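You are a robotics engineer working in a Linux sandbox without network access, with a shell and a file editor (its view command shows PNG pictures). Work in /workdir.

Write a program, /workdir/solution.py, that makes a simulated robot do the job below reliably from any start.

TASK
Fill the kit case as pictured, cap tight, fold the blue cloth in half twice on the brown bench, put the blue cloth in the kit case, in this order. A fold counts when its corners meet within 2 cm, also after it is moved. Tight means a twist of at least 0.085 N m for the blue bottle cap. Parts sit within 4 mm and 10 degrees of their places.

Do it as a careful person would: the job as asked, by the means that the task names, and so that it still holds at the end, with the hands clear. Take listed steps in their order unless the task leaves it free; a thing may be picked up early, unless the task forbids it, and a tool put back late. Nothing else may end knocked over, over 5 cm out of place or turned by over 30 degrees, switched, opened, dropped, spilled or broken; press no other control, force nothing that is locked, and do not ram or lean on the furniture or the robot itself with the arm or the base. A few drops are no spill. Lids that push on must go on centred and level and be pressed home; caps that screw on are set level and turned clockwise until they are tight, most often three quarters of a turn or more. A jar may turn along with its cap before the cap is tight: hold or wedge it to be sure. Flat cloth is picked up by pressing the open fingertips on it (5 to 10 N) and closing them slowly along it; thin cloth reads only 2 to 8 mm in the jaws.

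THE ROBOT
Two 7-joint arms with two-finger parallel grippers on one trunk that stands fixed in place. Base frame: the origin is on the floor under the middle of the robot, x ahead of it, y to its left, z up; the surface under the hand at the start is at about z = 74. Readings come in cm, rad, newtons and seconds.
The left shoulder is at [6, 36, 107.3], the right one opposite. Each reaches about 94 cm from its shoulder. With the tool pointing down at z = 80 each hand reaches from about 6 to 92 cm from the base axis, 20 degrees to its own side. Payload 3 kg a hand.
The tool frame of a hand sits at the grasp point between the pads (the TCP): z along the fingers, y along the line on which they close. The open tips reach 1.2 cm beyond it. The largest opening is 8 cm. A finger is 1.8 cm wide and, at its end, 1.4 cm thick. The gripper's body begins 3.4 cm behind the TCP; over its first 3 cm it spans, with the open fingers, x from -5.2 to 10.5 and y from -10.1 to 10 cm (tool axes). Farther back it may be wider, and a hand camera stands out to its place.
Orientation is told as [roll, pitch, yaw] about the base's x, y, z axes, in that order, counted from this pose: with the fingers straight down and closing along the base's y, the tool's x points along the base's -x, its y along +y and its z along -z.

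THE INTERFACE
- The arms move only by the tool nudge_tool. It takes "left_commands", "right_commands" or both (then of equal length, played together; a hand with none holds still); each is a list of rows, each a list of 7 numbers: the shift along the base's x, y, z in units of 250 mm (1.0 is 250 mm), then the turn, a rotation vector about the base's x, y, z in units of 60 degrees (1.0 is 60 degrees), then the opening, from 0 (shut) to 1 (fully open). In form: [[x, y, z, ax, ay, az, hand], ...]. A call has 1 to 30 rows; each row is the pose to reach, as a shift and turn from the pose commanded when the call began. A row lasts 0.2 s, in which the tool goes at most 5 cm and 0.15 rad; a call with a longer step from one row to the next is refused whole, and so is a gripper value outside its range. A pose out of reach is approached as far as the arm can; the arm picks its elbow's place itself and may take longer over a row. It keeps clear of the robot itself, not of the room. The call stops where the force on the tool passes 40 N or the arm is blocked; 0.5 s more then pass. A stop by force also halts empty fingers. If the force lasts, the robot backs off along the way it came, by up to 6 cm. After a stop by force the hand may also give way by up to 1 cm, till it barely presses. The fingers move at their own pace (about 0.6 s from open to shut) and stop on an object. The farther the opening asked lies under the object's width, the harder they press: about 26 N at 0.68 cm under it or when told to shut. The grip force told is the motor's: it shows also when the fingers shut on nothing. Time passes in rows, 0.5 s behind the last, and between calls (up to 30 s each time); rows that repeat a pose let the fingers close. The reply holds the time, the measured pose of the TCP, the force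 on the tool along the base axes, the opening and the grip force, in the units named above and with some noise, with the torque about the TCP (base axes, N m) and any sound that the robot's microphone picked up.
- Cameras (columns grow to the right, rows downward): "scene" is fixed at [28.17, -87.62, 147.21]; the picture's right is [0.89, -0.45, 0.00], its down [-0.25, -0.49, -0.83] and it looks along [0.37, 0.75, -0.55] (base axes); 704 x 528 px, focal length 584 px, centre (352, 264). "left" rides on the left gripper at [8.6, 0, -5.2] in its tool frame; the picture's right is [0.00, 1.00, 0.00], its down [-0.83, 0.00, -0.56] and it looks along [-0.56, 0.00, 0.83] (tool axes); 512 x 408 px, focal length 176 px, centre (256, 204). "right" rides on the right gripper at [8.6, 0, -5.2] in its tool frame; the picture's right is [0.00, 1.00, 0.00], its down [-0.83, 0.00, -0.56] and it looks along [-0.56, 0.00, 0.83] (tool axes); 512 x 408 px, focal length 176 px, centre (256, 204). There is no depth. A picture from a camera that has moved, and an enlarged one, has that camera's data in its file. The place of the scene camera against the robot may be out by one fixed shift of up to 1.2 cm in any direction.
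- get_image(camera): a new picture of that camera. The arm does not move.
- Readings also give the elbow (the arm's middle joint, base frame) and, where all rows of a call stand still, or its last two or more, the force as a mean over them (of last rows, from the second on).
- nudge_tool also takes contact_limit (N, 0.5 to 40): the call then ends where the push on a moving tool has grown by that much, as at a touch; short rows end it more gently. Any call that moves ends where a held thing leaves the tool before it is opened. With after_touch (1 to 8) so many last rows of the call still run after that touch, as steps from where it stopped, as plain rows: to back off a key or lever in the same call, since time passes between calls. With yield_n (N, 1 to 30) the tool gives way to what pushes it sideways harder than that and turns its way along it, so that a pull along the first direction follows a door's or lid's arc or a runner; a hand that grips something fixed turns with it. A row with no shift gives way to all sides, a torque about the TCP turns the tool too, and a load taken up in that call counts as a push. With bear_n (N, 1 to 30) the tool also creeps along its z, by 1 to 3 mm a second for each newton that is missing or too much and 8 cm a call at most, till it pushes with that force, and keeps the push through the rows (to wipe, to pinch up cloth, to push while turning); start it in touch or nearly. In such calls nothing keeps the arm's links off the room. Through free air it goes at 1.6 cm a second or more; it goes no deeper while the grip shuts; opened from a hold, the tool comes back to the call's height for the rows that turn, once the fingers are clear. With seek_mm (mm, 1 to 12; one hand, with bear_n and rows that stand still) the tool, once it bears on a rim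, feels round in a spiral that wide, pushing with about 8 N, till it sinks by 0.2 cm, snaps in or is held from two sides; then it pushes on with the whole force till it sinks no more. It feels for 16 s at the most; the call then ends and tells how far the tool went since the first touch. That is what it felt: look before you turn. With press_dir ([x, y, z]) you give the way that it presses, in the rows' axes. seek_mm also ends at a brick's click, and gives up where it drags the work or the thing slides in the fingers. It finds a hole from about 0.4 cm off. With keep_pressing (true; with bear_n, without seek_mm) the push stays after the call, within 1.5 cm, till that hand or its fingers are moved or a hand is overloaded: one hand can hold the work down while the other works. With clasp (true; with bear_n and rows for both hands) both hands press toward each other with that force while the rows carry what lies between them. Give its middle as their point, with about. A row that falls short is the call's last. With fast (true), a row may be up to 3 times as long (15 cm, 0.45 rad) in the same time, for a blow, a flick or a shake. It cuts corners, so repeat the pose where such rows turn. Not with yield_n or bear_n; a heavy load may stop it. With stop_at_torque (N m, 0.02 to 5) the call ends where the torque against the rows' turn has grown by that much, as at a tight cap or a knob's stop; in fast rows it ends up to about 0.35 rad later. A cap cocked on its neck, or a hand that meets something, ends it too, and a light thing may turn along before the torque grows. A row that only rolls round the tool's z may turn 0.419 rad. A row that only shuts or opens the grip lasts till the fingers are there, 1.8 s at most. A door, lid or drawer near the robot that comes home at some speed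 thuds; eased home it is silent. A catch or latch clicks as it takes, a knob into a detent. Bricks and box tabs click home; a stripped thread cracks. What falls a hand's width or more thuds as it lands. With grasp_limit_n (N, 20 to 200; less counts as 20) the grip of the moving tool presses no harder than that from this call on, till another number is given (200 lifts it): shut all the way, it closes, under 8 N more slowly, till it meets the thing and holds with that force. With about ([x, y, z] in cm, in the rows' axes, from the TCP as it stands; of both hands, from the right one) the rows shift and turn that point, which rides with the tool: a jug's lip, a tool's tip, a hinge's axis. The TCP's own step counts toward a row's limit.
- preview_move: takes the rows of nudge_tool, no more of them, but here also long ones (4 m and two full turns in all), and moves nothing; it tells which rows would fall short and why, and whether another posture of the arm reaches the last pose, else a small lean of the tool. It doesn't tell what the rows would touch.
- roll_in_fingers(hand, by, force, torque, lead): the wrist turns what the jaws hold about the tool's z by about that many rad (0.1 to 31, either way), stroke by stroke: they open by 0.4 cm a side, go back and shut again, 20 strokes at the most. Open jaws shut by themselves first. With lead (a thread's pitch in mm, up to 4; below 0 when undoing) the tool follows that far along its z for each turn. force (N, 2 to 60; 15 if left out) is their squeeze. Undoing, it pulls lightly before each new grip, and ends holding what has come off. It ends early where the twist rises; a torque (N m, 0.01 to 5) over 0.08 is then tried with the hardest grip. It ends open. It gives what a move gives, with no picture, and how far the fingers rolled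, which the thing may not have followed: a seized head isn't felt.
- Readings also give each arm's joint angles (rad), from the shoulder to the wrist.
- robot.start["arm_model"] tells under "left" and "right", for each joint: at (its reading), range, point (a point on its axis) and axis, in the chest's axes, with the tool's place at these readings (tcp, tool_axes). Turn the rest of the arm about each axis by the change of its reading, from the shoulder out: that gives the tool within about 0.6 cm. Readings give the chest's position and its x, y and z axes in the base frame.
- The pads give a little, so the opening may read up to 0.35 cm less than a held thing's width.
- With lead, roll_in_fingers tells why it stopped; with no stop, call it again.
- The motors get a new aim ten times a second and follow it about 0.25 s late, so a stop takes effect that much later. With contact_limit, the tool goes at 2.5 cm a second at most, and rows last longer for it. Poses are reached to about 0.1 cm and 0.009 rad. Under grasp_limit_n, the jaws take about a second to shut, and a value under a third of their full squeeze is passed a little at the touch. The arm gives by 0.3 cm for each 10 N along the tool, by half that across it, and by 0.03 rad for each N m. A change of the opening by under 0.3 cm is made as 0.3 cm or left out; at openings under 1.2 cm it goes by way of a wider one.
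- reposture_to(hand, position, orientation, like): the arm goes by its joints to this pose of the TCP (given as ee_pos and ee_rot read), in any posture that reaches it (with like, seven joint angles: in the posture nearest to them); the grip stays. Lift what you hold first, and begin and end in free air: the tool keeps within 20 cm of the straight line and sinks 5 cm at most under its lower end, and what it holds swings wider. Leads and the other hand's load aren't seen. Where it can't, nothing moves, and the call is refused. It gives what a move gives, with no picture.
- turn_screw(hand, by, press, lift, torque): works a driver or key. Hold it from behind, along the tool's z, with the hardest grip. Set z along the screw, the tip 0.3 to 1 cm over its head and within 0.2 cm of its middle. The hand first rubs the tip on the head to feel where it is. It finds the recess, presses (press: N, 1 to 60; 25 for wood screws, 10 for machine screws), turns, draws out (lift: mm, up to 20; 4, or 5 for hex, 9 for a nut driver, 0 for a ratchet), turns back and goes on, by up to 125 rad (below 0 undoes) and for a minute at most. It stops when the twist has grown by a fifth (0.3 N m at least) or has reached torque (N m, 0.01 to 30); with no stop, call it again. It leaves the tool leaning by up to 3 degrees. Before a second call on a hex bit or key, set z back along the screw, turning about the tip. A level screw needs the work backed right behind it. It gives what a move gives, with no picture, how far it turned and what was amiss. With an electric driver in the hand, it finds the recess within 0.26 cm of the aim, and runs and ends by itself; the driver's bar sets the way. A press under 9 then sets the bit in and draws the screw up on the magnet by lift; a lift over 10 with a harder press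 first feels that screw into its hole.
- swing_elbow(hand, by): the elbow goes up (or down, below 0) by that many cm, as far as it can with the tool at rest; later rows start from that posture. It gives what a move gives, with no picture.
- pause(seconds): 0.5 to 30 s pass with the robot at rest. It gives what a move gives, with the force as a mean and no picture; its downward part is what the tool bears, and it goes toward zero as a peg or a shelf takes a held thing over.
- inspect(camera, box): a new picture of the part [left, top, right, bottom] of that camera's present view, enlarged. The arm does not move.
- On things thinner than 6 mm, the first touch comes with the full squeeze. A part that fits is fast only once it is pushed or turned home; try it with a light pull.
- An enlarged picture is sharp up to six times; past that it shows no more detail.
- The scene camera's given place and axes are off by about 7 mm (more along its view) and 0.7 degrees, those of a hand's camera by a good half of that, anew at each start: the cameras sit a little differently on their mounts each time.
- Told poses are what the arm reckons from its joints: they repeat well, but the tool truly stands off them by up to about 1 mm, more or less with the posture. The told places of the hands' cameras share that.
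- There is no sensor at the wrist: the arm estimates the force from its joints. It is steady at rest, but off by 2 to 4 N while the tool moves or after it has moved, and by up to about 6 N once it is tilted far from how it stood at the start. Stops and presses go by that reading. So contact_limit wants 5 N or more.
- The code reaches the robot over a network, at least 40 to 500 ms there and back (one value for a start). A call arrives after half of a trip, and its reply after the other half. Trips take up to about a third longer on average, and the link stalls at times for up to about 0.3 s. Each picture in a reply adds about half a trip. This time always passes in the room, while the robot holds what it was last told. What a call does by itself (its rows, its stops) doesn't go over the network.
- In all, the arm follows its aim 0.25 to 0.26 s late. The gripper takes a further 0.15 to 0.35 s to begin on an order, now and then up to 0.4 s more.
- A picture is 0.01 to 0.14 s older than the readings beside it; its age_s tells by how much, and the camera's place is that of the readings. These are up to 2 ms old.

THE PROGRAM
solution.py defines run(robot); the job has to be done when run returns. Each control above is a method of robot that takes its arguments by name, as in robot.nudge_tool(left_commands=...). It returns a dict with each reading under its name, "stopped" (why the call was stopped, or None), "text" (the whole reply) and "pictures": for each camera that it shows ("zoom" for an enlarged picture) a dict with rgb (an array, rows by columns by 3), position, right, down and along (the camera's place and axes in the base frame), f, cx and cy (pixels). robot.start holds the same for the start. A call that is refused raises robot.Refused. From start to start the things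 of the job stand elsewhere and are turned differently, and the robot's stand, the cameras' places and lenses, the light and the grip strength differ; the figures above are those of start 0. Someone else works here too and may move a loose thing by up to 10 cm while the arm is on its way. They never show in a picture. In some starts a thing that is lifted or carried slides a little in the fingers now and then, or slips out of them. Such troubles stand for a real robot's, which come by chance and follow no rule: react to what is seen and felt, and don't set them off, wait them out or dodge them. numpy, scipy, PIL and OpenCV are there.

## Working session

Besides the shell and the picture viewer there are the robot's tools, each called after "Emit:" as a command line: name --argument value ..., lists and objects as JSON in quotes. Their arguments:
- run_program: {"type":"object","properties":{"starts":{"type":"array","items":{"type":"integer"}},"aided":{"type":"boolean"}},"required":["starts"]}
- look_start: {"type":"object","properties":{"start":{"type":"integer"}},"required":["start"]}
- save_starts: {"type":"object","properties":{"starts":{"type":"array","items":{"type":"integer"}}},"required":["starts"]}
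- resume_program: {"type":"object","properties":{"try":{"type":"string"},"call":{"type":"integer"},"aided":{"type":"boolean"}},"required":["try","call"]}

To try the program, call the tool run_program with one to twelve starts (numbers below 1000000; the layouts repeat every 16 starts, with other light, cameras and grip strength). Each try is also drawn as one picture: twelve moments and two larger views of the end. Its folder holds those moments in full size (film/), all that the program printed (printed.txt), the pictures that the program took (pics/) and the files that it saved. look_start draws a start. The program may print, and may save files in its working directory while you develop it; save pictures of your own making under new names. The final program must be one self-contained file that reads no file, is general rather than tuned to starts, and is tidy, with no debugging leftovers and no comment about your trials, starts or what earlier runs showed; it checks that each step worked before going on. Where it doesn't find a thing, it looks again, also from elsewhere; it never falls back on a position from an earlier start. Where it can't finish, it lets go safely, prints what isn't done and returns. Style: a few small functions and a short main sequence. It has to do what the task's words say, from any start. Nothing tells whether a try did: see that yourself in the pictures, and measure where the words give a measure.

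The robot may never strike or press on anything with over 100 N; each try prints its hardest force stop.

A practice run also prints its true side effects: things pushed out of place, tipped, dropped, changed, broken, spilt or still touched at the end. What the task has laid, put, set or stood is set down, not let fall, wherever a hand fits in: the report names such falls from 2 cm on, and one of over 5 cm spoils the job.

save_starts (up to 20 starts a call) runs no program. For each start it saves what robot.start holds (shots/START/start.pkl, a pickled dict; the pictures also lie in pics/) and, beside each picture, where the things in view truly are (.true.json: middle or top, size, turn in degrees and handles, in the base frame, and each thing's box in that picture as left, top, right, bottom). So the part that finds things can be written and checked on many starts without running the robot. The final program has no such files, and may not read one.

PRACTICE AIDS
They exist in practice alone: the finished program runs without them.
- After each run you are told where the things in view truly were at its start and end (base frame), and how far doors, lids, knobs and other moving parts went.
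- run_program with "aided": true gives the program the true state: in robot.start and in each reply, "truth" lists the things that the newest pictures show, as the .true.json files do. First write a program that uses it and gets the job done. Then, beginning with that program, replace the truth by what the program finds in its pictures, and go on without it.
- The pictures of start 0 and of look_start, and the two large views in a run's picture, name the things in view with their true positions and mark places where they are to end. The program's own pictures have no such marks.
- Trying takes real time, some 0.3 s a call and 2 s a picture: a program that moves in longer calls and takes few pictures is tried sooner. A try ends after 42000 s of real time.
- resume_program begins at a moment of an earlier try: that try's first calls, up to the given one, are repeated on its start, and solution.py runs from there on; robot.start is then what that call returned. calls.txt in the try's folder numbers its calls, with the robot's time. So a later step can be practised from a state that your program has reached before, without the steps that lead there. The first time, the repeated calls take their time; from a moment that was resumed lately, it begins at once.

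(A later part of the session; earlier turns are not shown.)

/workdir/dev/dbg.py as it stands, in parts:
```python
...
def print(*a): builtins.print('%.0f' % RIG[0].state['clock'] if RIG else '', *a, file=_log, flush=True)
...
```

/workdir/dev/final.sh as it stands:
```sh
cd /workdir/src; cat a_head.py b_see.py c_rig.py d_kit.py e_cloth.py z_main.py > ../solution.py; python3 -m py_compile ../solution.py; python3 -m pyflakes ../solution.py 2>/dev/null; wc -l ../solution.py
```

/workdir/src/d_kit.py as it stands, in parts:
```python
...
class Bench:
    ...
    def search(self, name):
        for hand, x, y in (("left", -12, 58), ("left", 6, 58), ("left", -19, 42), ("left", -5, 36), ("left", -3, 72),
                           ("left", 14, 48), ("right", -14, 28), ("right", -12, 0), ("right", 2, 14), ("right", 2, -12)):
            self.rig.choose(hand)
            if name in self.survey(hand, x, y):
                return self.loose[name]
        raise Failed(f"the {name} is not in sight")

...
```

```bash
cd /workdir && sh dev/final.sh; cat runs/235_*/log.txt | awk -F'|' '{print $2}' | sed 's/[0-9.]\+/N/g' | sort | uniq -c | cut -c1-260; echo; grep -n "40 N\|passed\|overload" runs/235_start434/log.txt | cut -c1-500
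```

```text
1266 ../solution.py
   3685   
     83  stopped in row N (left hand): the force on the tool changed by as much as was asked; the commanded pose now lies on the row's line, as far along as the tool got 
      1  stopped in row N (left hand): the held thing left the tool; the commanded pose is now the measured one 
    180  stopped in row N (right hand): the force on the tool changed by as much as was asked; the commanded pose now lies on the row's line, as far along as the tool got 
      1  stopped in row N (right hand): the force on the tool passed its limit at N N (the readings are from after the stop); the commanded pose is now the measured one 
      4  stopped in row N (right hand): the held thing left the tool; the commanded pose is now the measured one 
     28  stopped in row N (right hand): the torque grew by the amount asked; the commanded pose is now the measured one 

90:212.7 fill_case>pack>screw_on>turn_cap {} r [54.58, -25.61, 81.72] F[-0.7, -0.8, 1.8] w2.44 | stopped in row 1 (right hand): the force on the tool passed its limit at 40 N (the readings are from after the stop); the commanded pose is now the measured one | head pan, tilt: [-0.035, 0.939] stops so far: 1, the hardest at 40 N
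91:213.6 fill_case>pack>screw_on>turn_cap>unload>bear {} r [54.58, -25.61, 81.72] F[-0.5, -0.7, 1.1] w2.44 |  | head pan, tilt: [-0.035, 0.939] stops so far: 1, the hardest at 40 N
92:215.6 fill_case>pack>screw_on>tight>bear {} r [54.65, -25.6, 81.72] F[-6.0, -2.7, 21.4] w2.44 |  | head pan, tilt: [-0.035, 0.939] stops so far: 1, the hardest at 40 N
93:217.5 fill_case>pack>screw_on>tight {'stop_at_torque': 0.15} r [54.69, -25.54, 81.72] F[-5.5, -2.4, 22.0] w2.44 |  | head pan, tilt: [-0.035, 0.939] stops so far: 1, the hardest at 40 N
94:219.4 fill_case>pack>screw_on>tight>unload>bear {} r [54.65, -25.57, 81.73] F[-1.4, -0.2, 2.3] w2.44 |  | head pan, tilt: [-0.035, 0.939] stops so far: 1, the hardest at 40 N
95:221.3 fill_case>pack>screw_on>tight>bear {} r [54.66, -25.55, 81.72] F[-5.8, -2.4, 21.3] w2.44 |  | head pan, tilt: [-0.035, 0.939] stops so far: 1, the hardest at 40 N
96:222.9 fill_case>pack>screw_on>tight {'stop_at_torque': 0.15} r [54.69, -25.55, 81.72] F[-1.6, 2.2, 1.1] w2.44 | stopped in row 4 (right hand): the torque grew by the amount asked; the commanded pose is now the measured one | head pan, tilt: [-0.035, 0.939] stops so far: 1, the hardest at 40 N
97:223.8 fill_case>pack>screw_on>tight>unload>bear {} r [54.68, -25.55, 81.72] F[-1.5, 2.0, 0.5] w2.44 |  | head pan, tilt: [-0.035, 0.939] stops so far: 1, the hardest at 40 N
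98:225.7 fill_case>pack>screw_on>tight>bear {} r [54.73, -25.53, 81.72] F[-7.9, 0.2, 22.6] w2.44 |  | head pan, tilt: [-0.035, 0.939] stops so far: 1, the hardest at 40 N
99:227.2 fill_case>pack>screw_on>tight {'stop_at_torque': 0.15} r [54.76, -25.52, 81.68] F[-8.8, 0.4, 21.8] w2.44 |  | head pan, tilt: [-0.035, 0.939] stops so far: 1, the hardest at 40 N
100:229.1 fill_case>pack>screw_on>tight>unload>bear {} r [54.77, -25.52, 81.69] F[-2.4, 0.2, 4.4] w2.44 |  | head pan, tilt: [-0.035, 0.939] stops so far: 1, the hardest at 40 N
101:230.8 fill_case>pack>screw_on>tight>bear {} r [54.77, -25.51, 81.68] F[-8.8, -1.4, 22.6] w2.44 |  | head pan, tilt: [-0.035, 0.939] stops so far: 1, the hardest at 40 N
102:232.8 fill_case>pack>screw_on>tight {'stop_at_torque': 0.15} r [54.78, -25.51, 81.67] F[-8.8, -0.2, 22.3] w2.44 |  | head pan, tilt: [-0.035, 0.939] stops so far: 1, the hardest at 40 N
103:234.7 fill_case>pack>screw_on>tight>unload>bear {} r [54.77, -25.52, 81.69] F[-2.2, 1.1, 2.6] w2.44 |  | head pan, tilt: [-0.035, 0.939] stops so far: 1, the hardest at 40 N
104:236.0 fill_case>pack>screw_on {} r [54.77, -25.52, 81.69] F[-2.3, 1.2, 2.0] w4.05 |  | head pan, tilt: [-0.035, 0.939] stops so far: 1, the hardest at 40 N
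105:241.3 fill_case>pack>screw_on {} r [54.68, -25.59, 81.67] F[-0.1, 0.7, -1.8] w4.05 |  | head pan, tilt: [-0.035, 0.939] stops so far: 1, the hardest at 40 N
106:242.2 fill_case>pack>screw_on>settle {} r [54.54, -25.62, 81.65] F[0.3, -0.3, -2.0] w4.05 |  | head pan, tilt: [-0.035, 0.939] stops so far: 1, the hardest at 40 N
107:243.1 fill_case>pack>screw_on>settle {} r [54.4, -25.63, 81.64] F[0.2, -0.6, -1.3] w4.05 |  | head pan, tilt: [-0.035, 0.939] stops so far: 1, the hardest at 40 N
108:244.1 fill_case>pack>screw_on>settle {} r [54.47, -25.74, 81.64] F[0.1, -0.3, -1.0] w4.05 |  | head pan, tilt: [-0.035, 0.939] stops so far: 1, the hardest at 40 N
109:245.0 fill_case>pack>screw_on>settle {} r [54.45, -25.55, 81.66] F[-0.9, -0.7, -0.4] w4.05 |  | head pan, tilt: [-0.035, 0.939] stops so far: 1, the hardest at 40 N
110:246.3 fill_case>pack>screw_on {} r [54.44, -25.64, 81.67] F[-1.1, -0.8, -0.4] w2.42 |  | head pan, tilt: [-0.035, 0.939] stops so far: 1, the hardest at 40 N
111:248.3 fill_case>pack>screw_on>turn_cap>bear {} r [54.48, -25.61, 81.66] F[-6.7, -0.7, 20.1] w2.42 |  | head pan, tilt: [-0.035, 0.939] stops so far: 1, the hardest at 40 N
112:254.2 fill_case>pack>screw_on>turn_cap {} r [54.71, -25.62, 81.53] F[0.2, 1.4, 17.6] w2.44 |  | head pan, tilt: [-0.035, 0.939] stops so far: 1, the hardest at 40 N
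113:255.9 fill_case>pack>screw_on>turn_cap>unload>bear {} r [54.61, -25.62, 81.56] F[-0.1, 0.7, 4.8] w2.44 |  | head pan, tilt: [-0.035, 0.939] stops so far: 1, the hardest at 40 N
114:257.6 fill_case>pack>screw_on>tight>bear {} r [54.64, -25.6, 81.54] F[-3.7, 0.0, 20.9] w2.44 |  | head pan, tilt: [-0.035, 0.939] stops so far: 1, the hardest at 40 N
115:259.0 fill_case>pack>screw_on>tight {'stop_at_torque': 0.15} r [54.69, -25.57, 81.56] F[-2.8, 0.5, 1.2] w2.44 | stopped in row 3 (right hand): the torque grew by the amount asked; the commanded pose is now the measured one | head pan, tilt: [-0.035, 0.939] stops so far: 1, the hardest at 40 N
116:259.9 fill_case>pack>screw_on>tight>unload>bear {} r [54.69, -25.56, 81.56] F[-2.6, 0.3, 1.0] w2.44 |  | head pan, tilt: [-0.035, 0.939] stops so far: 1, the hardest at 40 N
117:261.8 fill_case>pack>screw_on>tight>bear {} r [54.83, -25.55, 81.54] F[-7.9, -1.5, 19.0] w2.44 |  | head pan, tilt: [-0.035, 0.939] stops so far: 1, the hardest at 40 N
118:263.7 fill_case>pack>screw_on>tight {'stop_at_torque': 0.15} r [54.81, -25.56, 81.54] F[-4.0, -2.4, 19.7] w2.44 |  | head pan, tilt: [-0.035, 0.939] stops so far: 1, the hardest at 40 N
119:265.4 fill_case>pack>screw_on>tight>unload>bear {} r [54.8, -25.57, 81.56] F[1.2, 0.5, 5.1] w2.44 |  | head pan, tilt: [-0.035, 0.939] stops so far: 1, the hardest at 40 N
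120:267.1 fill_case>pack>screw_on>tight>bear {} r [54.81, -25.54, 81.54] F[-3.8, -1.8, 20.0] w2.44 |  | head pan, tilt: [-0.035, 0.939] stops so far: 1, the hardest at 40 N
121:268.3 fill_case>pack>screw_on>tight {'stop_at_torque': 0.15} r [54.74, -25.54, 81.57] F[0.0, 1.3, 2.4] w2.44 | stopped in row 3 (right hand): the torque grew by the amount asked; the commanded pose is now the measured one | head pan, tilt: [-0.035, 0.939] stops so far: 1, the hardest at 40 N
122:269.2 fill_case>pack>screw_on>tight>unload>bear {} r [54.74, -25.55, 81.58] F[-0.2, 1.0, 2.5] w2.44 |  | head pan, tilt: [-0.035, 0.939] stops so far: 1, the hardest at 40 N
123:271.1 fill_case>pack>screw_on>tight>bear {} r [54.78, -25.54, 81.55] F[-5.4, -0.5, 17.6] w2.44 |  | head pan, tilt: [-0.035, 0.939] stops so far: 1, the hardest at 40 N
124:272.2 fill_case>pack>screw_on>tight {'stop_at_torque': 0.15} r [54.77, -25.53, 81.57] F[-1.1, 1.1, 2.4] w2.44 | stopped in row 3 (right hand): the torque grew by the amount asked; the commanded pose is now the measured one | head pan, tilt: [-0.035, 0.939] stops so far: 1, the hardest at 40 N
125:273.1 fill_case>pack>screw_on>tight>unload>bear {} r [54.76, -25.53, 81.57] F[-1.1, 1.0, 1.4] w2.44 |  | head pan, tilt: [-0.035, 0.939] stops so far: 1, the hardest at 40 N
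126:275.1 fill_case>pack>let_go {} r [54.78, -25.55, 81.56] F[-2.4, 0.9, -0.2] w4.4 |  | head pan, tilt: [-0.035, 0.939] stops so far: 1, the hardest at 40 N
127:276.8 fill_case>pack>let_go {} r [54.69, -25.53, 88.97] F[-0.5, 1.0, -0.7] w4.4 |  | head pan, tilt: [-0.035, 0.939] stops so far: 1, the hardest at 40 N
128:280.3 fill_case>pack>measure_case>travel {} r [62.49, -32.24, 92.02] F[-0.3, 1.6, 0.7] w8.01 |  | head pan, tilt: [-0.035, 0.939] stops so far: 1, the hardest at 40 N
129:285.5 fill_case>pack>fetch>locate>travel {} r [39.63, 23.56, 89.05] F[-2.0, 0.5, 0.8] w8.01 |  | head pan, tilt: [-0.035, 0.939] stops so far: 1, the hardest at 40 N
130:289.0 fill_case>pack>fetch>locate>travel {} r [39.57, 23.39, 88.96] F[-1.6, 1.2, 1.8] w8.01 |  | head pan, tilt: [-0.035, 0.939] stops so far: 1, the hardest at 40 N
131:291.2 fill_case>pack>fetch>locate>travel {} r [44.2, 30.24, 88.97] F[-2.5, 1.3, 0.8] w8.01 |  | head pan, tilt: [-0.035, 0.939] stops so far: 1, the hardest at 40 N
132:294.7 fill_case>pack>fetch>grasp>travel {} r [43.64, 27.3, 87.1] F[-1.1, -0.1, 0.1] w5.9 |  | head pan, tilt: [-0.035, 0.939] stops so far: 1, the hardest at 40 N
133:298.9 fill_case>pack>fetch>grasp {'contact_limit': 8} r [43.59, 27.22, 78.36] F[-1.1, 1.4, -0.2] w5.9 |  | head pan, tilt: [-0.035, 0.939] stops so far: 1, the hardest at 40 N
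134:299.9 fill_case>pack>fetch>grasp>settle {} r [43.72, 27.23, 78.02] F[-2.2, 0.7, -0.5] w5.9 |  | head pan, tilt: [-0.035, 0.939] stops so far: 1, the hardest at 40 N
135:300.8 fill_case>pack>fetch>grasp>settle {} r [43.7, 27.18, 78.02] F[-1.6, 0.2, -1.1] w5.9 |  | head pan, tilt: [-0.035, 0.939] stops so far: 1, the hardest at 40 N
136:301.7 fill_case>pack>fetch>grasp>settle {} r [43.56, 27.32, 78.05] F[-1.8, 0.3, -0.8] w5.9 |  | head pan, tilt: [-0.035, 0.939] stops so far: 1, the hardest at 40 N
137:302.6 fill_case>pack>fetch>grasp>settle {} r [43.68, 27.17, 78.03] F[-3.1, -0.3, -0.6] w5.9 |  | head pan, tilt: [-0.035, 0.939] stops so far: 1, the hardest at 40 N
138:304.4 fill_case>pack>fetch>grasp {} r [43.66, 27.18, 78.03] F[-3.0, 0.0, -0.7] w3.85 |  | head pan, tilt: [-0.035, 0.939] stops so far: 1, the hardest at 40 N
139:307.4 fill_case>pack>insert>seat>carry {} r [36.3, 8.26, 79.94] F[-1.6, -0.2, 0.3] w0.0 | stopped in row 12 (right hand): the held thing left the tool; the commanded pose is now the measured one | head pan, tilt: [-0.035, 0.939] stops so far: 1, the hardest at 40 N
140:308.7 fill_case>pack>withdraw {} r [36.3, 8.27, 79.94] F[-1.7, -0.3, 0.4] w1.5 |  | head pan, tilt: [-0.035, 0.939] stops so far: 1, the hardest at 40 N
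141:310.4 fill_case>pack>withdraw {} r [36.28, 8.27, 89.03] F[-1.3, 0.0, 1.0] w1.5 |  | head pan, tilt: [-0.035, 0.939] stops so far: 1, the hardest at 40 N
142:314.5 fill_case>pack>measure_case>travel {} r [62.66, -32.2, 91.94] F[-0.1, 0.6, 1.0] w8.01 |  | head pan, tilt: [-0.035, 0.939] stops so far: 1, the hardest at 40 N
143:318.1 fill_case>pack>fetch>search>choose>park>travel {} r [43.93, -59.01, 100.02] F[-1.2, 1.5, -0.7] w8.01 |  | head pan, tilt: [-0.035, 0.939] stops so far: 1, the hardest at 40 N
144:321.2 fill_case>pack>fetch>search>survey>travel {} l [42.58, 25.97, 103.99] F[0.6, -1.0, -0.1] w7.96 |  | head pan, tilt: [-0.035, 0.939] stops so far: 1, the hardest at 40 N
145:324.9 fill_case>pack>fetch>choose>park>travel {} l [44.0, 59.01, 99.98] F[-1.3, -0.1, -2.5] w7.96 |  | head pan, tilt: [-0.035, 0.939] stops so far: 1, the hardest at 40 N
146:330.9 fill_case>pack>fetch>locate>travel {} r [39.24, 17.13, 88.95] F[-0.7, 2.0, 0.6] w8.01 |  | head pan, tilt: [-0.035, 0.939] stops so far: 1, the hardest at 40 N
147:332.7 fill_case>pack>fetch>grasp>travel {} r [38.59, 14.17, 87.07] F[-1.6, -0.3, -0.3] w5.9 |  | head pan, tilt: [-0.035, 0.939] stops so far: 1, the hardest at 40 N
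148:336.9 fill_case>pack>fetch>grasp {'contact_limit': 8} r [38.6, 14.16, 78.27] F[-1.0, 0.1, 0.3] w5.9 |  | head pan, tilt: [-0.035, 0.939] stops so far: 1, the hardest at 40 N
149:337.8 fill_case>pack>fetch>grasp>settle {} r [38.62, 14.25, 78.06] F[-0.8, -0.1, 0.8] w5.9 |  | head pan, tilt: [-0.035, 0.939] stops so far: 1, the hardest at 40 N
150:339.6 fill_case>pack>fetch>grasp {} r [38.66, 14.24, 78.09] F[-0.8, 0.1, 0.6] w3.85 |  | head pan, tilt: [-0.035, 0.939] stops so far: 1, the hardest at 40 N
151:346.4 fill_case>pack>insert>seat>carry {} r [50.06, -28.1, 87.69] F[-2.3, 0.9, 0.3] w3.85 |  | head pan, tilt: [-0.035, 0.939] stops so far: 1, the hardest at 40 N
152:348.1 fill_case>pack>insert>seat>carry {} r [54.61, -32.55, 84.7] F[-1.7, 0.3, -0.1] w3.85 |  | head pan, tilt: [-0.035, 0.939] stops so far: 1, the hardest at 40 N
153:349.4 fill_case>pack>insert>seat>carry>settle {} r [54.65, -32.52, 82.78] F[-0.4, 1.0, -0.3] w3.85 |  | head pan, tilt: [-0.035, 0.939] stops so far: 1, the hardest at 40 N
154:350.4 fill_case>pack>insert>seat>carry>settle {} r [54.52, -32.5, 82.75] F[-0.5, 0.9, 0.0] w3.85 |  | head pan, tilt: [-0.035, 0.939] stops so far: 1, the hardest at 40 N
155:351.3 fill_case>pack>insert>seat>carry>settle {} r [54.62, -32.52, 82.85] F[-0.1, 0.7, -1.2] w3.85 |  | head pan, tilt: [-0.035, 0.939] stops so far: 1, the hardest at 40 N
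156:352.2 fill_case>pack>insert>seat>carry>settle {} r [54.63, -32.53, 82.74] F[-0.1, -0.2, -0.3] w3.85 |  | head pan, tilt: [-0.035, 0.939] stops so far: 1, the hardest at 40 N
157:354.0 fill_case>pack>insert>seat {'contact_limit': 8} r [54.64, -32.79, 81.37] F[-1.9, 0.9, 0.3] w3.85 |  | head pan, tilt: [-0.035, 0.939] stops so far: 1, the hardest at 40 N
158:354.9 fill_case>pack>insert>seat>settle {} r [54.62, -32.8, 81.36] F[-1.9, 1.9, 0.5] w3.85 |  | head pan, tilt: [-0.035, 0.939] stops so far: 1, the hardest at 40 N
159:355.8 fill_case>pack>insert>seat>settle {} r [54.55, -32.78, 81.45] F[-1.1, 2.9, -0.3] w3.85 |  | head pan, tilt: [-0.035, 0.939] stops so far: 1, the hardest at 40 N
160:356.7 fill_case>pack>insert>seat>settle {} r [54.66, -32.81, 81.4] F[-1.8, 2.8, -0.1] w3.85 |  | head pan, tilt: [-0.035, 0.939] stops so far: 1, the hardest at 40 N
161:357.6 fill_case>pack>insert>seat>settle {} r [54.58, -32.81, 81.36] F[-1.5, 2.1, 0.7] w3.85 |  | head pan, tilt: [-0.035, 0.939] stops so far: 1, the hardest at 40 N
162:359.4 fill_case>pack>insert>seat>lower {'contact_limit': 6} r [54.57, -32.75, 80.68] F[-2.1, 1.9, 0.6] w3.85 | stopped in row 5 (right hand): the force on the tool changed by as much as was asked; the commanded pose now lies on the row's line, as far along as the tool got | head pan, tilt: [-0.035, 0.939] stops so far: 1, the hardest at 40 N
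163:360.3 fill_case>pack>insert>seat {} r [54.59, -32.85, 81.45] F[-2.4, 0.4, -0.3] w3.85 |  | head pan, tilt: [-0.035, 0.939] stops so far: 1, the hardest at 40 N
164:361.2 fill_case>pack>insert>seat {'contact_limit': 8} r [54.59, -32.96, 81.39] F[-1.4, 0.2, -0.3] w3.85 |  | head pan, tilt: [-0.035, 0.939] stops so far: 1, the hardest at 40 N
165:362.2 fill_case>pack>insert>seat>settle {} r [54.59, -32.86, 81.4] F[-1.0, 0.1, -0.8] w3.85 |  | head pan, tilt: [-0.035, 0.939] stops so far: 1, the hardest at 40 N
166:365.7 fill_case>pack>insert>seat>lower {'contact_limit': 6} r [54.64, -32.79, 78.47] F[-1.0, 0.4, 1.5] w3.85 | stopped in row 14 (right hand): the force on the tool changed by as much as was asked; the commanded pose now lies on the row's line, as far along as the tool got | head pan, tilt: [-0.035, 0.939] stops so far: 1, the hardest at 40 N
< truncated lines 88-155 >
....49] F[-0.4, 0.2, 1.4] w3.23 |  | head pan, tilt: [-0.035, 0.939] stops so far: 1, the hardest at 40 N
235:513.2 fill_case>pack>fetch>grasp>settle {} r [37.03, 20.15, 80.52] F[-1.3, 1.2, 0.4] w3.23 |  | head pan, tilt: [-0.035, 0.939] stops so far: 1, the hardest at 40 N
236:514.5 fill_case>pack>fetch>grasp {} r [37.03, 20.15, 80.52] F[-1.3, 1.1, 0.3] w1.23 |  | head pan, tilt: [-0.035, 0.939] stops so far: 1, the hardest at 40 N
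237:521.3 fill_case>pack>insert>seat>carry {} r [49.22, -29.12, 88.06] F[-1.2, 0.5, -1.3] w1.23 |  | head pan, tilt: [-0.035, 0.939] stops so far: 1, the hardest at 40 N
238:523.2 fill_case>pack>insert>seat>carry {} r [54.5, -39.34, 88.09] F[-1.4, 0.6, 0.1] w1.23 |  | head pan, tilt: [-0.035, 0.939] stops so far: 1, the hardest at 40 N
239:524.1 fill_case>pack>insert>seat>carry>settle {} r [54.67, -39.26, 87.8] F[-1.7, 0.9, 0.6] w1.23 |  | head pan, tilt: [-0.035, 0.939] stops so far: 1, the hardest at 40 N
240:525.0 fill_case>pack>insert>seat>carry>settle {} r [54.56, -39.29, 87.78] F[-1.5, 0.7, 1.5] w1.23 |  | head pan, tilt: [-0.035, 0.939] stops so far: 1, the hardest at 40 N
241:525.9 fill_case>pack>insert>seat>carry>settle {} r [54.57, -39.28, 87.86] F[-1.6, 1.1, 0.8] w1.23 |  | head pan, tilt: [-0.035, 0.939] stops so far: 1, the hardest at 40 N
242:526.9 fill_case>pack>insert>seat>carry>settle {} r [54.55, -39.28, 87.78] F[-1.9, 1.0, 1.0] w1.23 |  | head pan, tilt: [-0.035, 0.939] stops so far: 1, the hardest at 40 N
243:529.6 fill_case>pack>insert>seat {'contact_limit': 8} r [54.65, -39.21, 83.81] F[-1.3, 0.6, 1.2] w1.23 |  | head pan, tilt: [-0.035, 0.939] stops so far: 1, the hardest at 40 N
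244:533.2 fill_case>pack>insert>seat>lower {'contact_limit': 6} r [54.65, -39.15, 80.91] F[-0.6, 0.6, 0.9] w1.23 | stopped in row 14 (right hand): the force on the tool changed by as much as was asked; the commanded pose now lies on the row's line, as far along as the tool got | head pan, tilt: [-0.035, 0.939] stops so far: 1, the hardest at 40 N
245:535.3 fill_case>pack>let_go {} r [54.63, -39.14, 80.91] F[-1.6, 0.3, 1.0] w3.23 |  | head pan, tilt: [-0.035, 0.939] stops so far: 1, the hardest at 40 N
246:537.0 fill_case>pack>let_go {} r [54.66, -39.17, 88.96] F[-1.1, 1.1, -0.3] w3.23 |  | head pan, tilt: [-0.035, 0.939] stops so far: 1, the hardest at 40 N
247:540.6 fill_case>pack>measure_case>choose>park>travel {} r [43.94, -59.08, 100.09] F[-2.5, 0.8, -1.3] w8.01 |  | head pan, tilt: [-0.035, 0.939] stops so far: 1, the hardest at 40 N
248:548.4 fill_case>pack>measure_case>travel {} r [62.63, -32.36, 91.95] F[-2.0, -0.3, -0.5] w8.01 |  | head pan, tilt: [-0.035, 0.939] stops so far: 1, the hardest at 40 N
249:552.5 attempt>fold_toward_robot>find_flat_cloth>survey_cloth>travel {} r [44.51, -2.4, 106.31] F[-1.1, -0.3, 0.9] w8.01 |  | head pan, tilt: [-0.035, 0.939] stops so far: 1, the hardest at 40 N
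250:556.6 attempt>fold_toward_robot>catch>travel {} r [34.43, -16.35, 86.0] F[-1.8, 0.3, 1.9] w4.51 |  | head pan, tilt: [-0.035, 0.939] stops so far: 1, the hardest at 40 N
251:558.3 attempt>fold_toward_robot>catch>pinch>touch {} r [34.74, -16.34, 80.49] F[-2.1, -0.7, 0.9] w4.51 |  | head pan, tilt: [-0.035, 0.939] stops so far: 1, the hardest at 40 N
252:560.9 attempt>fold_toward_robot>catch>pinch>touch {'contact_limit': 10} r [34.69, -16.37, 75.95] F[-1.3, -0.4, 1.0] w4.51 |  | head pan, tilt: [-0.035, 0.939] stops so far: 1, the hardest at 40 N
253:563.2 attempt>fold_toward_robot>catch>pinch>touch {'contact_limit': 5} r [34.67, -16.38, 75.36] F[-1.5, -0.1, 2.0] w4.51 | stopped in row 8 (right hand): the force on the tool changed by as much as was asked; the commanded pose now lies on the row's line, as far along as the tool got | head pan, tilt: [-0.035, 0.939] stops so far: 1, the hardest at 40 N
254:566.7 attempt>fold_toward_robot>catch>pinch {'contact_limit': 22.0} r [32.56, -16.46, 75.37] F[-0.1, 2.6, 5.7] w0.26 |  | head pan, tilt: [-0.035, 0.939] stops so far: 1, the hardest at 40 N
255:568.1 attempt>fold_toward_robot>catch>pinch {} r [32.44, -16.52, 75.59] F[-0.4, 1.8, 1.0] w0.24 |  | head pan, tilt: [-0.035, 0.939] stops so far: 1, the hardest at 40 N
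256:572.7 attempt>fold_toward_robot>catch>travel {} l [31.89, 8.74, 86.1] F[-0.4, 0.3, -1.4] w4.51 |  | head pan, tilt: [-0.035, 0.939] stops so far: 1, the hardest at 40 N
257:574.4 attempt>fold_toward_robot>catch>pinch>touch {} l [31.08, 8.63, 80.49] F[0.0, -1.0, -1.0] w4.51 |  | head pan, tilt: [-0.035, 0.939] stops so far: 1, the hardest at 40 N
258:577.0 attempt>fold_toward_robot>catch>pinch>touch {'contact_limit': 10} l [31.08, 8.65, 76.03] F[0.1, 0.1, -1.1] w4.51 |  | head pan, tilt: [-0.035, 0.939] stops so far: 1, the hardest at 40 N
259:579.8 attempt>fold_toward_robot>catch>pinch>touch {'contact_limit': 5} l [31.11, 8.66, 75.32] F[0.0, -0.4, -0.5] w4.51 | stopped in row 10 (left hand): the force on the tool changed by as much as was asked; the commanded pose now lies on the row's line, as far along as the tool got | head pan, tilt: [-0.035, 0.939] stops so far: 1, the hardest at 40 N
260:583.3 attempt>fold_toward_robot>catch>pinch {'contact_limit': 22.0} l [28.83, 8.47, 75.28] F[0.6, 0.1, 4.8] w0.22 |  | head pan, tilt: [-0.035, 0.939] stops so far: 1, the hardest at 40 N
261:584.6 attempt>fold_toward_robot>catch>pinch {} l [28.81, 8.56, 75.54] F[-1.1, -0.6, -1.6] w0.22 |  | head pan, tilt: [-0.035, 0.939] stops so far: 1, the hardest at 40 N
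262:585.7 attempt>fold_toward_robot>lead {} l [29.69, 8.65, 78.22] F[0.0, 0.5, -0.4] w0.22 r [31.58, -16.68, 78.12] F[0.1, 0.6, 1.1] w0.24 |  | head pan, tilt: [-0.035, 0.939] stops so far: 1, the hardest at 40 N
263:591.0 attempt>fold_toward_robot>lay_lower_half>lead {} l [29.64, 10.81, 105.45] F[1.4, -1.2, -1.5] w0.22 r [29.7, -14.49, 105.43] F[-2.2, 0.5, -0.3] w0.24 |  | head pan, tilt: [-0.035, 0.939] stops so far: 1, the hardest at 40 N
264:596.3 attempt>fold_toward_robot>lay_lower_half>lead {} l [46.82, 10.86, 83.21] F[-1.0, -1.9, -1.9] w0.22 r [46.93, -14.51, 83.12] F[-1.9, 1.8, 0.7] w0.24 |  | head pan, tilt: [-0.035, 0.939] stops so far: 1, the hardest at 40 N
265:600.1 attempt>fold_toward_robot>lay_edge>lead {} l [40.23, 11.22, 77.26] F[-0.1, -0.5, -1.0] w0.22 r [37.13, -13.89, 77.18] F[-1.2, -0.2, 0.2] w0.24 |  | head pan, tilt: [-0.035, 0.939] stops so far: 1, the hardest at 40 N
266:602.4 attempt>fold_toward_robot>lay_edge>lead {} l [40.24, 11.22, 77.26] F[-0.1, -0.2, -1.0] w5.02 r [37.13, -13.89, 77.18] F[-1.3, -0.6, 0.2] w4.97 |  | head pan, tilt: [-0.035, 0.939] stops so far: 1, the hardest at 40 N
267:606.1 attempt>fold_toward_robot>lay_edge>lead {} l [38.78, 11.45, 89.17] F[-1.1, 0.5, -2.2] w5.02 r [35.68, -13.64, 89.1] F[0.5, 0.6, 0.9] w4.97 |  | head pan, tilt: [-0.035, 0.939] stops so far: 1, the hardest at 40 N
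268:610.2 attempt>fold_leftward>survey_cloth>choose>park>travel {} l [43.92, 58.97, 100.0] F[-0.8, 0.9, -1.8] w8.01 |  | head pan, tilt: [-0.035, 0.939] stops so far: 1, the hardest at 40 N
269:613.7 attempt>fold_leftward>survey_cloth>travel {} r [39.76, -2.27, 106.26] F[-2.8, -0.6, 0.4] w7.96 |  | head pan, tilt: [-0.035, 0.939] stops so far: 1, the hardest at 40 N
270:618.8 attempt>fold_leftward>choose>park>travel {} r [44.04, -58.97, 99.97] F[-1.4, 0.7, 0.2] w7.96 |  | head pan, tilt: [-0.035, 0.939] stops so far: 1, the hardest at 40 N
271:623.0 attempt>fold_leftward>near_corners>travel {} l [43.87, 13.14, 86.01] F[-0.2, 1.2, -2.8] w8.01 |  | head pan, tilt: [-0.035, 0.939] stops so far: 1, the hardest at 40 N
272:626.5 attempt>fold_leftward>near_corners>travel {} l [41.66, -16.73, 85.99] F[0.5, 0.5, -1.5] w8.01 |  | head pan, tilt: [-0.035, 0.939] stops so far: 1, the hardest at 40 N
273:628.3 attempt>fold_leftward>catch>travel {} l [41.31, -14.63, 85.98] F[0.7, -0.5, -0.8] w4.99 |  | head pan, tilt: [-0.035, 0.939] stops so far: 1, the hardest at 40 N
274:630.0 attempt>fold_leftward>catch>pinch>touch {} l [41.25, -15.02, 80.52] F[-0.8, -1.3, -1.0] w4.99 |  | head pan, tilt: [-0.035, 0.939] stops so far: 1, the hardest at 40 N
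275:632.5 attempt>fold_leftward>catch>pinch>touch {'contact_limit': 10} l [41.26, -15.05, 75.98] F[0.0, 0.1, 0.1] w4.99 |  | head pan, tilt: [-0.035, 0.939] stops so far: 1, the hardest at 40 N
276:635.4 attempt>fold_leftward>catch>pinch>touch {'contact_limit': 5} l [41.29, -15.08, 75.28] F[0.8, -0.6, 0.2] w4.99 | stopped in row 11 (left hand): the force on the tool changed by as much as was asked; the commanded pose now lies on the row's line, as far along as the tool got | head pan, tilt: [-0.035, 0.939] stops so far: 1, the hardest at 40 N
277:639.1 attempt>fold_leftward>catch>pinch {'contact_limit': 18.8} l [41.31, -12.62, 75.3] F[-0.2, -1.2, 4.4] w0.35 |  | head pan, tilt: [-0.035, 0.939] stops so far: 1, the hardest at 40 N
278:640.4 attempt>fold_leftward>catch>pinch {} l [41.31, -12.5, 75.55] F[0.7, -0.5, 0.2] w0.33 |  | head pan, tilt: [-0.035, 0.939] stops so far: 1, the hardest at 40 N
279:643.7 attempt>fold_leftward>turn_over {} l [42.03, -2.12, 85.93] F[0.7, -0.3, -1.8] w0.33 |  | head pan, tilt: [-0.035, 0.939] stops so far: 1, the hardest at 40 N
280:647.0 attempt>fold_leftward>turn_over {} l [42.71, 9.83, 76.44] F[0.5, -0.4, -0.7] w0.33 |  | head pan, tilt: [-0.035, 0.939] stops so far: 1, the hardest at 40 N
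281:648.9 attempt>fold_leftward>turn_over>unroll {} l [42.8, 11.82, 76.66] F[0.0, -1.2, -1.4] w4.05 |  | head pan, tilt: [-0.035, 0.939] stops so far: 1, the hardest at 40 N
282:652.0 attempt>fold_leftward>turn_over>unroll {} l [42.63, 9.6, 86.22] F[0.5, 1.7, -1.0] w4.05 |  | head pan, tilt: [-0.035, 0.939] stops so far: 1, the hardest at 40 N
283:656.4 attempt>fold_leftward>survey_cloth>choose>park>travel {} l [44.07, 58.97, 99.95] F[1.0, -0.7, -0.9] w8.01 |  | head pan, tilt: [-0.035, 0.939] stops so far: 1, the hardest at 40 N
284:662.4 attempt>fold_leftward>survey_cloth>travel {} r [46.3, 5.95, 94.62] F[-2.3, 0.2, 0.9] w7.96 |  | head pan, tilt: [-0.035, 0.939] stops so far: 1, the hardest at 40 N
285:665.3 attempt>fold_leftward>pat {} r [36.73, 12.42, 76.72] F[-1.0, 0.7, 1.1] w1.52 |  | head pan, tilt: [-0.035, 0.939] stops so far: 1, the hardest at 40 N
286:667.6 attempt>fold_leftward>pat {'contact_limit': 8} r [36.73, 12.47, 75.59] F[-1.1, 0.5, 2.4] w1.52 |  | head pan, tilt: [-0.035, 0.939] stops so far: 1, the hardest at 40 N
287:673.4 attempt>stow>measure_case>travel {} r [62.64, -32.52, 91.91] F[-0.8, -0.4, 0.4] w8.01 |  | head pan, tilt: [-0.035, 0.939] stops so far: 1, the hardest at 40 N
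288:678.6 attempt>stow>survey_cloth>travel {} r [45.61, 6.73, 94.7] F[-1.9, 0.6, 1.1] w8.01 |  | head pan, tilt: [-0.035, 0.939] stops so far: 1, the hardest at 40 N
289:681.0 attempt>stow>catch>travel {} r [39.85, 1.12, 85.98] F[-1.8, -0.3, 0.1] w8.01 |  | head pan, tilt: [-0.035, 0.939] stops so far: 1, the hardest at 40 N
290:682.6 attempt>stow>catch>pinch>touch {} r [39.79, 1.14, 80.39] F[-2.6, 0.6, 0.9] w8.01 |  | head pan, tilt: [-0.035, 0.939] stops so far: 1, the hardest at 40 N
291:685.2 attempt>stow>catch>pinch>touch {'contact_limit': 10} r [39.84, 1.14, 75.98] F[-1.9, 1.4, 0.0] w8.01 |  | head pan, tilt: [-0.035, 0.939] stops so far: 1, the hardest at 40 N
292:687.7 attempt>stow>catch>pinch>touch {'contact_limit': 5} r [39.86, 1.14, 75.47] F[-1.3, -0.4, 1.9] w7.99 | stopped in row 9 (right hand): the force on the tool changed by as much as was asked; the commanded pose now lies on the row's line, as far along as the tool got | head pan, tilt: [-0.035, 0.939] stops so far: 1, the hardest at 40 N
293:692.6 attempt>stow>catch>pinch {'contact_limit': 25} r [40.12, 5.02, 75.44] F[-1.2, -4.0, 10.1] w0.66 |  | head pan, tilt: [-0.035, 0.939] stops so far: 1, the hardest at 40 N
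294:693.9 attempt>stow>catch>pinch {} r [39.99, 5.01, 75.68] F[-0.4, 0.3, 0.5] w0.62 |  | head pan, tilt: [-0.035, 0.939] stops so far: 1, the hardest at 40 N
295:699.2 attempt>stow {} r [39.58, -18.73, 83.14] F[-0.6, 1.4, -0.6] w0.59 |  | head pan, tilt: [-0.035, 0.939] stops so far: 1, the hardest at 40 N
296:703.3 attempt>stow {} r [39.38, -35.0, 77.52] F[-0.4, 0.1, 0.5] w0.59 |  | head pan, tilt: [-0.035, 0.939] stops so far: 1, the hardest at 40 N
297:705.2 attempt>stow {} r [39.3, -37.98, 77.55] F[-1.0, 2.3, -0.2] w6.95 |  | head pan, tilt: [-0.035, 0.939] stops so far: 1, the hardest at 40 N
298:707.5 attempt>stow {} r [39.36, -38.24, 87.16] F[-2.6, 0.8, 0.4] w6.95 |  | head pan, tilt: [-0.035, 0.939] stops so far: 1, the hardest at 40 N
299:710.5 attempt>stow>even_out>survey_cloth>travel {} r [45.0, -32.15, 94.59] F[-2.5, -0.4, 1.7] w7.96 |  | head pan, tilt: [-0.035, 0.939] stops so far: 1, the hardest at 40 N
300:712.6 attempt>stow>even_out>touch {} r [37.18, -37.85, 80.89] F[-1.5, 1.4, -1.7] w3.96 |  | head pan, tilt: [-0.035, 0.939] stops so far: 1, the hardest at 40 N
301:715.8 attempt>stow>even_out>touch {'contact_limit': 10} r [37.26, -36.38, 76.79] F[-1.7, -0.1, 3.9] w3.96 | stopped in row 3 (right hand): the force on the tool changed by as much as was asked; the commanded pose now lies on the row's line, as far along as the tool got | head pan, tilt: [-0.035, 0.939] stops so far: 1, the hardest at 40 N
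302:717.4 attempt>stow>even_out>touch {'contact_limit': 5} r [37.31, -36.4, 76.74] F[-2.0, 0.1, 5.6] w3.96 | stopped in row 4 (right hand): the force on the tool changed by as much as was asked; the commanded pose now lies on the row's line, as far along as the tool got | head pan, tilt: [-0.035, 0.939] stops so far: 1, the hardest at 40 N
303:721.0 attempt>stow>even_out>survey_cloth>travel {} r [45.02, -32.19, 94.51] F[-3.5, 0.2, -0.2] w7.96 |  | head pan, tilt: [-0.035, 0.939] stops so far: 1, the hardest at 40 N
304:723.1 attempt>stow>even_out>touch {} r [37.97, -37.33, 80.75] F[-1.8, 0.2, 0.7] w4.05 |  | head pan, tilt: [-0.035, 0.939] stops so far: 1, the hardest at 40 N
305:726.1 attempt>stow>even_out>touch {'contact_limit': 10} r [37.94, -35.76, 76.29] F[-1.2, 1.1, 0.2] w4.05 |  | head pan, tilt: [-0.035, 0.939] stops so far: 1, the hardest at 40 N
306:728.2 attempt>stow>even_out>touch {'contact_limit': 5} r [37.93, -35.79, 75.95] F[-1.0, 0.5, 2.1] w4.03 | stopped in row 7 (right hand): the force on the tool changed by as much as was asked; the commanded pose now lies on the row's line, as far along as the tool got | head pan, tilt: [-0.035, 0.939] stops so far: 1, the hardest at 40 N
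307:731.6 attempt>stow>even_out {} r [37.95, -34.82, 75.98] F[-1.4, 1.6, -1.2] w5.9 |  | head pan, tilt: [-0.035, 0.939] stops so far: 1, the hardest at 40 N
308:735.1 attempt>stow>even_out>survey_cloth>travel {} r [45.02, -32.08, 94.62] F[-3.1, 1.7, -0.1] w8.01 |  | head pan, tilt: [-0.035, 0.939] stops so far: 1, the hardest at 40 N
```

```bash
cd /workdir && sed -n 68,91p runs/235_start434/log.txt | sed 's/fill_case>pack>//; s/| head.*//' | cut -c1-150; python3 - <<'E'
import glob,re,numpy as np
for f in sorted(glob.glob('runs/235_*/log.txt')):
    out=[]
    for l in open(f):
        if 'turn_cap>bear' in l or 'turn_cap {' in l:
            F=eval(re.search(r'F(\[.*?\])',l).group(1)); out.append(('b' if 'bear' in l else '>')+'%d'%np.linalg.norm(F))
    print(f[14:17],' '.join(out))
E
```

```text
167.8 screw_on>put_on>seat>lower {'contact_limit': 6} r [54.46, -25.67, 82.14] F[-1.6, 0.2, -0.5] w2.42 | stopped in row 8 (right hand): the force on 
169.7 screw_on>turn_cap>bear {} r [54.51, -25.66, 82.13] F[-6.8, -1.0, 17.6] w2.42 |  
174.4 screw_on>turn_cap {} r [54.59, -25.59, 81.93] F[-5.5, 2.7, 17.3] w2.42 |  
176.1 screw_on>turn_cap>unload>bear {} r [54.47, -25.66, 81.92] F[-0.8, 1.9, 3.5] w2.4 |  
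177.7 screw_on {} r [54.47, -25.67, 81.92] F[-2.0, 0.3, 0.1] w4.0 |  
183.6 screw_on {} r [54.43, -25.71, 81.78] F[-2.6, 1.3, 0.3] w4.0 |  
184.5 screw_on>settle {} r [54.44, -25.64, 81.86] F[-1.4, 0.5, 0.4] w4.0 |  
185.4 screw_on>settle {} r [54.45, -25.65, 81.87] F[-1.6, 0.2, 0.3] w4.0 |  
186.3 screw_on>settle {} r [54.45, -25.74, 81.87] F[-2.0, 0.1, 0.1] w4.0 |  
187.2 screw_on>settle {} r [54.54, -25.65, 81.87] F[-1.7, -0.4, 0.4] w4.0 |  
188.5 screw_on {} r [54.52, -25.65, 81.79] F[-1.0, 0.0, 0.6] w2.42 |  
190.2 screw_on>turn_cap>bear {} r [54.55, -25.67, 81.77] F[-4.3, -1.7, 17.2] w2.42 |  
196.2 screw_on>turn_cap {} r [54.64, -25.55, 81.56] F[-4.7, 1.7, 17.1] w2.42 |  
197.7 screw_on>turn_cap>unload>bear {} r [54.58, -25.66, 81.55] F[-0.3, 1.5, 3.7] w2.42 |  
199.0 screw_on {} r [54.53, -25.67, 81.45] F[-2.5, -0.4, 1.1] w4.03 |  
204.9 screw_on {} r [54.49, -25.69, 81.42] F[-0.6, -0.1, 1.1] w4.03 |  
205.8 screw_on>settle {} r [54.47, -25.68, 81.73] F[0.2, -0.2, 0.4] w4.03 |  
206.7 screw_on>settle {} r [54.5, -25.56, 81.72] F[0.4, -0.9, 0.7] w4.03 |  
207.6 screw_on>settle {} r [54.36, -25.75, 81.71] F[0.6, -1.1, 0.5] w4.03 |  
208.5 screw_on>settle {} r [54.47, -25.62, 81.71] F[-0.1, -1.3, -0.2] w4.03 |  
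210.0 screw_on {} r [54.48, -25.61, 81.71] F[0.1, -1.0, 0.0] w2.42 |  
211.9 screw_on>turn_cap>bear {} r [54.62, -25.57, 81.72] F[-5.2, -2.5, 20.7] w2.44 |  
212.7 screw_on>turn_cap {} r [54.58, -25.61, 81.72] F[-0.7, -0.8, 1.8] w2.44 | stopped in row 1 (right hand): the force on the tool passed its limit a
213.6 screw_on>turn_cap>unload>bear {} r [54.58, -25.61, 81.72] F[-0.5, -0.7, 1.1] w2.44 |  
410 b16 >16 b13 >12 b14 >15
422 b18 >17 b17 >15 b16 >14
432 b18 >17 b17 >15 b16 >15
433 b12 >13 b13 >12 b11 >10
434 b18 >18 b17 >17 b21 >2 b21 >17
435 b19 >16 b16 >15 b16 >15
436 b18 >14 b18 >17 b15 >14
437 b13 >13 b18 >15 b15 >15
438 b19 >18 b17 >14 b17 >15
439 b20 >17 b21 >17 b19 >18
442 b14 >16 b16 >17 b14 >13
454 b19 >18 b19 >18 b18 >19
```

```bash
cd /workdir && for n in $(seq 204 225); do ds=$(ls -d runs/${n}_* 2>/dev/null); c=$(echo $ds | wc -w); d=$(echo $ds | cut -d' ' -f1); echo "== $n x$c $d calls $(wc -l < $d/calls.txt)"; head -c 260 $d/printed.txt | head -4; echo; done 2>/dev/null | cut -c1-200
```

```text
== 204 x12 runs/204_start388 calls 410
Trying again: the bottle is not in the fingers.
Trying again: the bottle is not in the fingers.
The job is done.

== 205 x1 runs/205_start399 calls 326
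left_ee_pos: [43.97, 59.05, 99.97]
left_ee_rot: [0.0, -0.003, -0.002]
left_contact_force: [0.7, -0.3, -1.5]
left_joint angles: [-0.562, -0.215, 0.016, 2.51, 0.007, 0.843, -0.553]

== 206 x1 runs/206_start399 calls 324
left_ee_pos: [43.97, 59.06, 99.97]
left_ee_rot: [0.0, -0.003, -0.002]
left_contact_force: [-0.1, -1.6, -0.4]
left_joint angles: [-0.562, -0.215, 0.016, 2.51, 0.007, 0.843, -0.553]

== 207 x1 runs/207_start399 calls 310


== 208 x1 runs/208_start399 calls 249


== 209 x1 runs/209_start399 calls 129
left_ee_pos: [44.05, 58.94, 100.0]
left_ee_rot: [0.002, 0.005, 0.0]
left_contact_force: [0.3, -1.4, -1.4]
left_joint angles: [-0.216, -0.223, -0.323, 2.505, -0.099, 0.853, -0.468]

== 210 x1 runs/210_start399 calls 124
left_ee_pos: [44.05, 58.94, 100.0]
left_ee_rot: [0.002, 0.005, -0.002]
left_contact_force: [-0.6, -1.6, -1.5]
left_joint angles: [-0.216, -0.223, -0.323, 2.505, -0.099, 0.853, -0.468]

== 211 x1 runs/211_start399 calls 124
ee_pos: [49.35, -25.58, 81.58] | contact_force: [0.1, -0.8, -2.2] | moment: [0.01, 0.22, -0.03] | width: 2.41 | finger_force: 32.8 | joint angles: [-0.585, 0.346, 0.719, 2.538, -0.593, 0.405, -1.785]
ee_pos: [49.61, -25.48, 81.55] | contact_force: [-0.6, 1.0, 
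== 212 x1 runs/212_start399 calls 125
ee_pos: [49.36, -25.56, 81.61] | ee_rot: [-0.002, -0.003, 2.445] | contact_force: [0.2, -0.5, -2.7] | width: 4.0 | finger_force: 0.1 | joint angles: [-0.586, 0.346, 0.719, 2.538, -0.593, 0.403, -1.785
ee_pos: [49.36, -25.58, 81.6] | ee_rot: [-0.002, -0.003, 2
== 213 x1 runs/213_start399 calls 154

== 214 x1 runs/214_start399 calls 232

== 215 x12 runs/215_start399 calls 151

== 216 x1 runs/216_start56 calls 148
ee_pos: [64.67, -25.47, 81.55] | ee_rot: [-0.002, 0.0, -1.288] | contact_force: [0.0, -1.6, 0.4] | moment: [0.21, 0.13, 0.0] | width: 2.38 | finger_force: 43.3
[0.188, 0.538, -0.012, 2.037, 0.012, 0.569, 1.457]
ee_pos: [64.67, -25.46, 81.55] | ee_rot: [-0.002,
== 217 x1 runs/217_start56 calls 149
ee_pos: [64.68, -25.46, 81.56] | ee_rot: [-0.002, 0.0, -1.288] | contact_force: [-0.6, -1.8, -0.5] | moment: [0.42, 0.0, 0.06] | width: 2.78 | finger_force: 0.1 | stops so far: 1, the hardest at 40 N 
== 218 x1 runs/218_start56 calls 413

== 219 x1 runs/219_start399 calls 422

== 220 x1 runs/220_start56 calls 460

== 221 x1 runs/221_start390 calls 

== 222 x1 runs/222_start390 calls 82

== 223 x8 runs/223_start390 calls 271

== 224 x1 runs/224_start61 calls 132

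== 225 x8 runs/225_start64 calls 205
```

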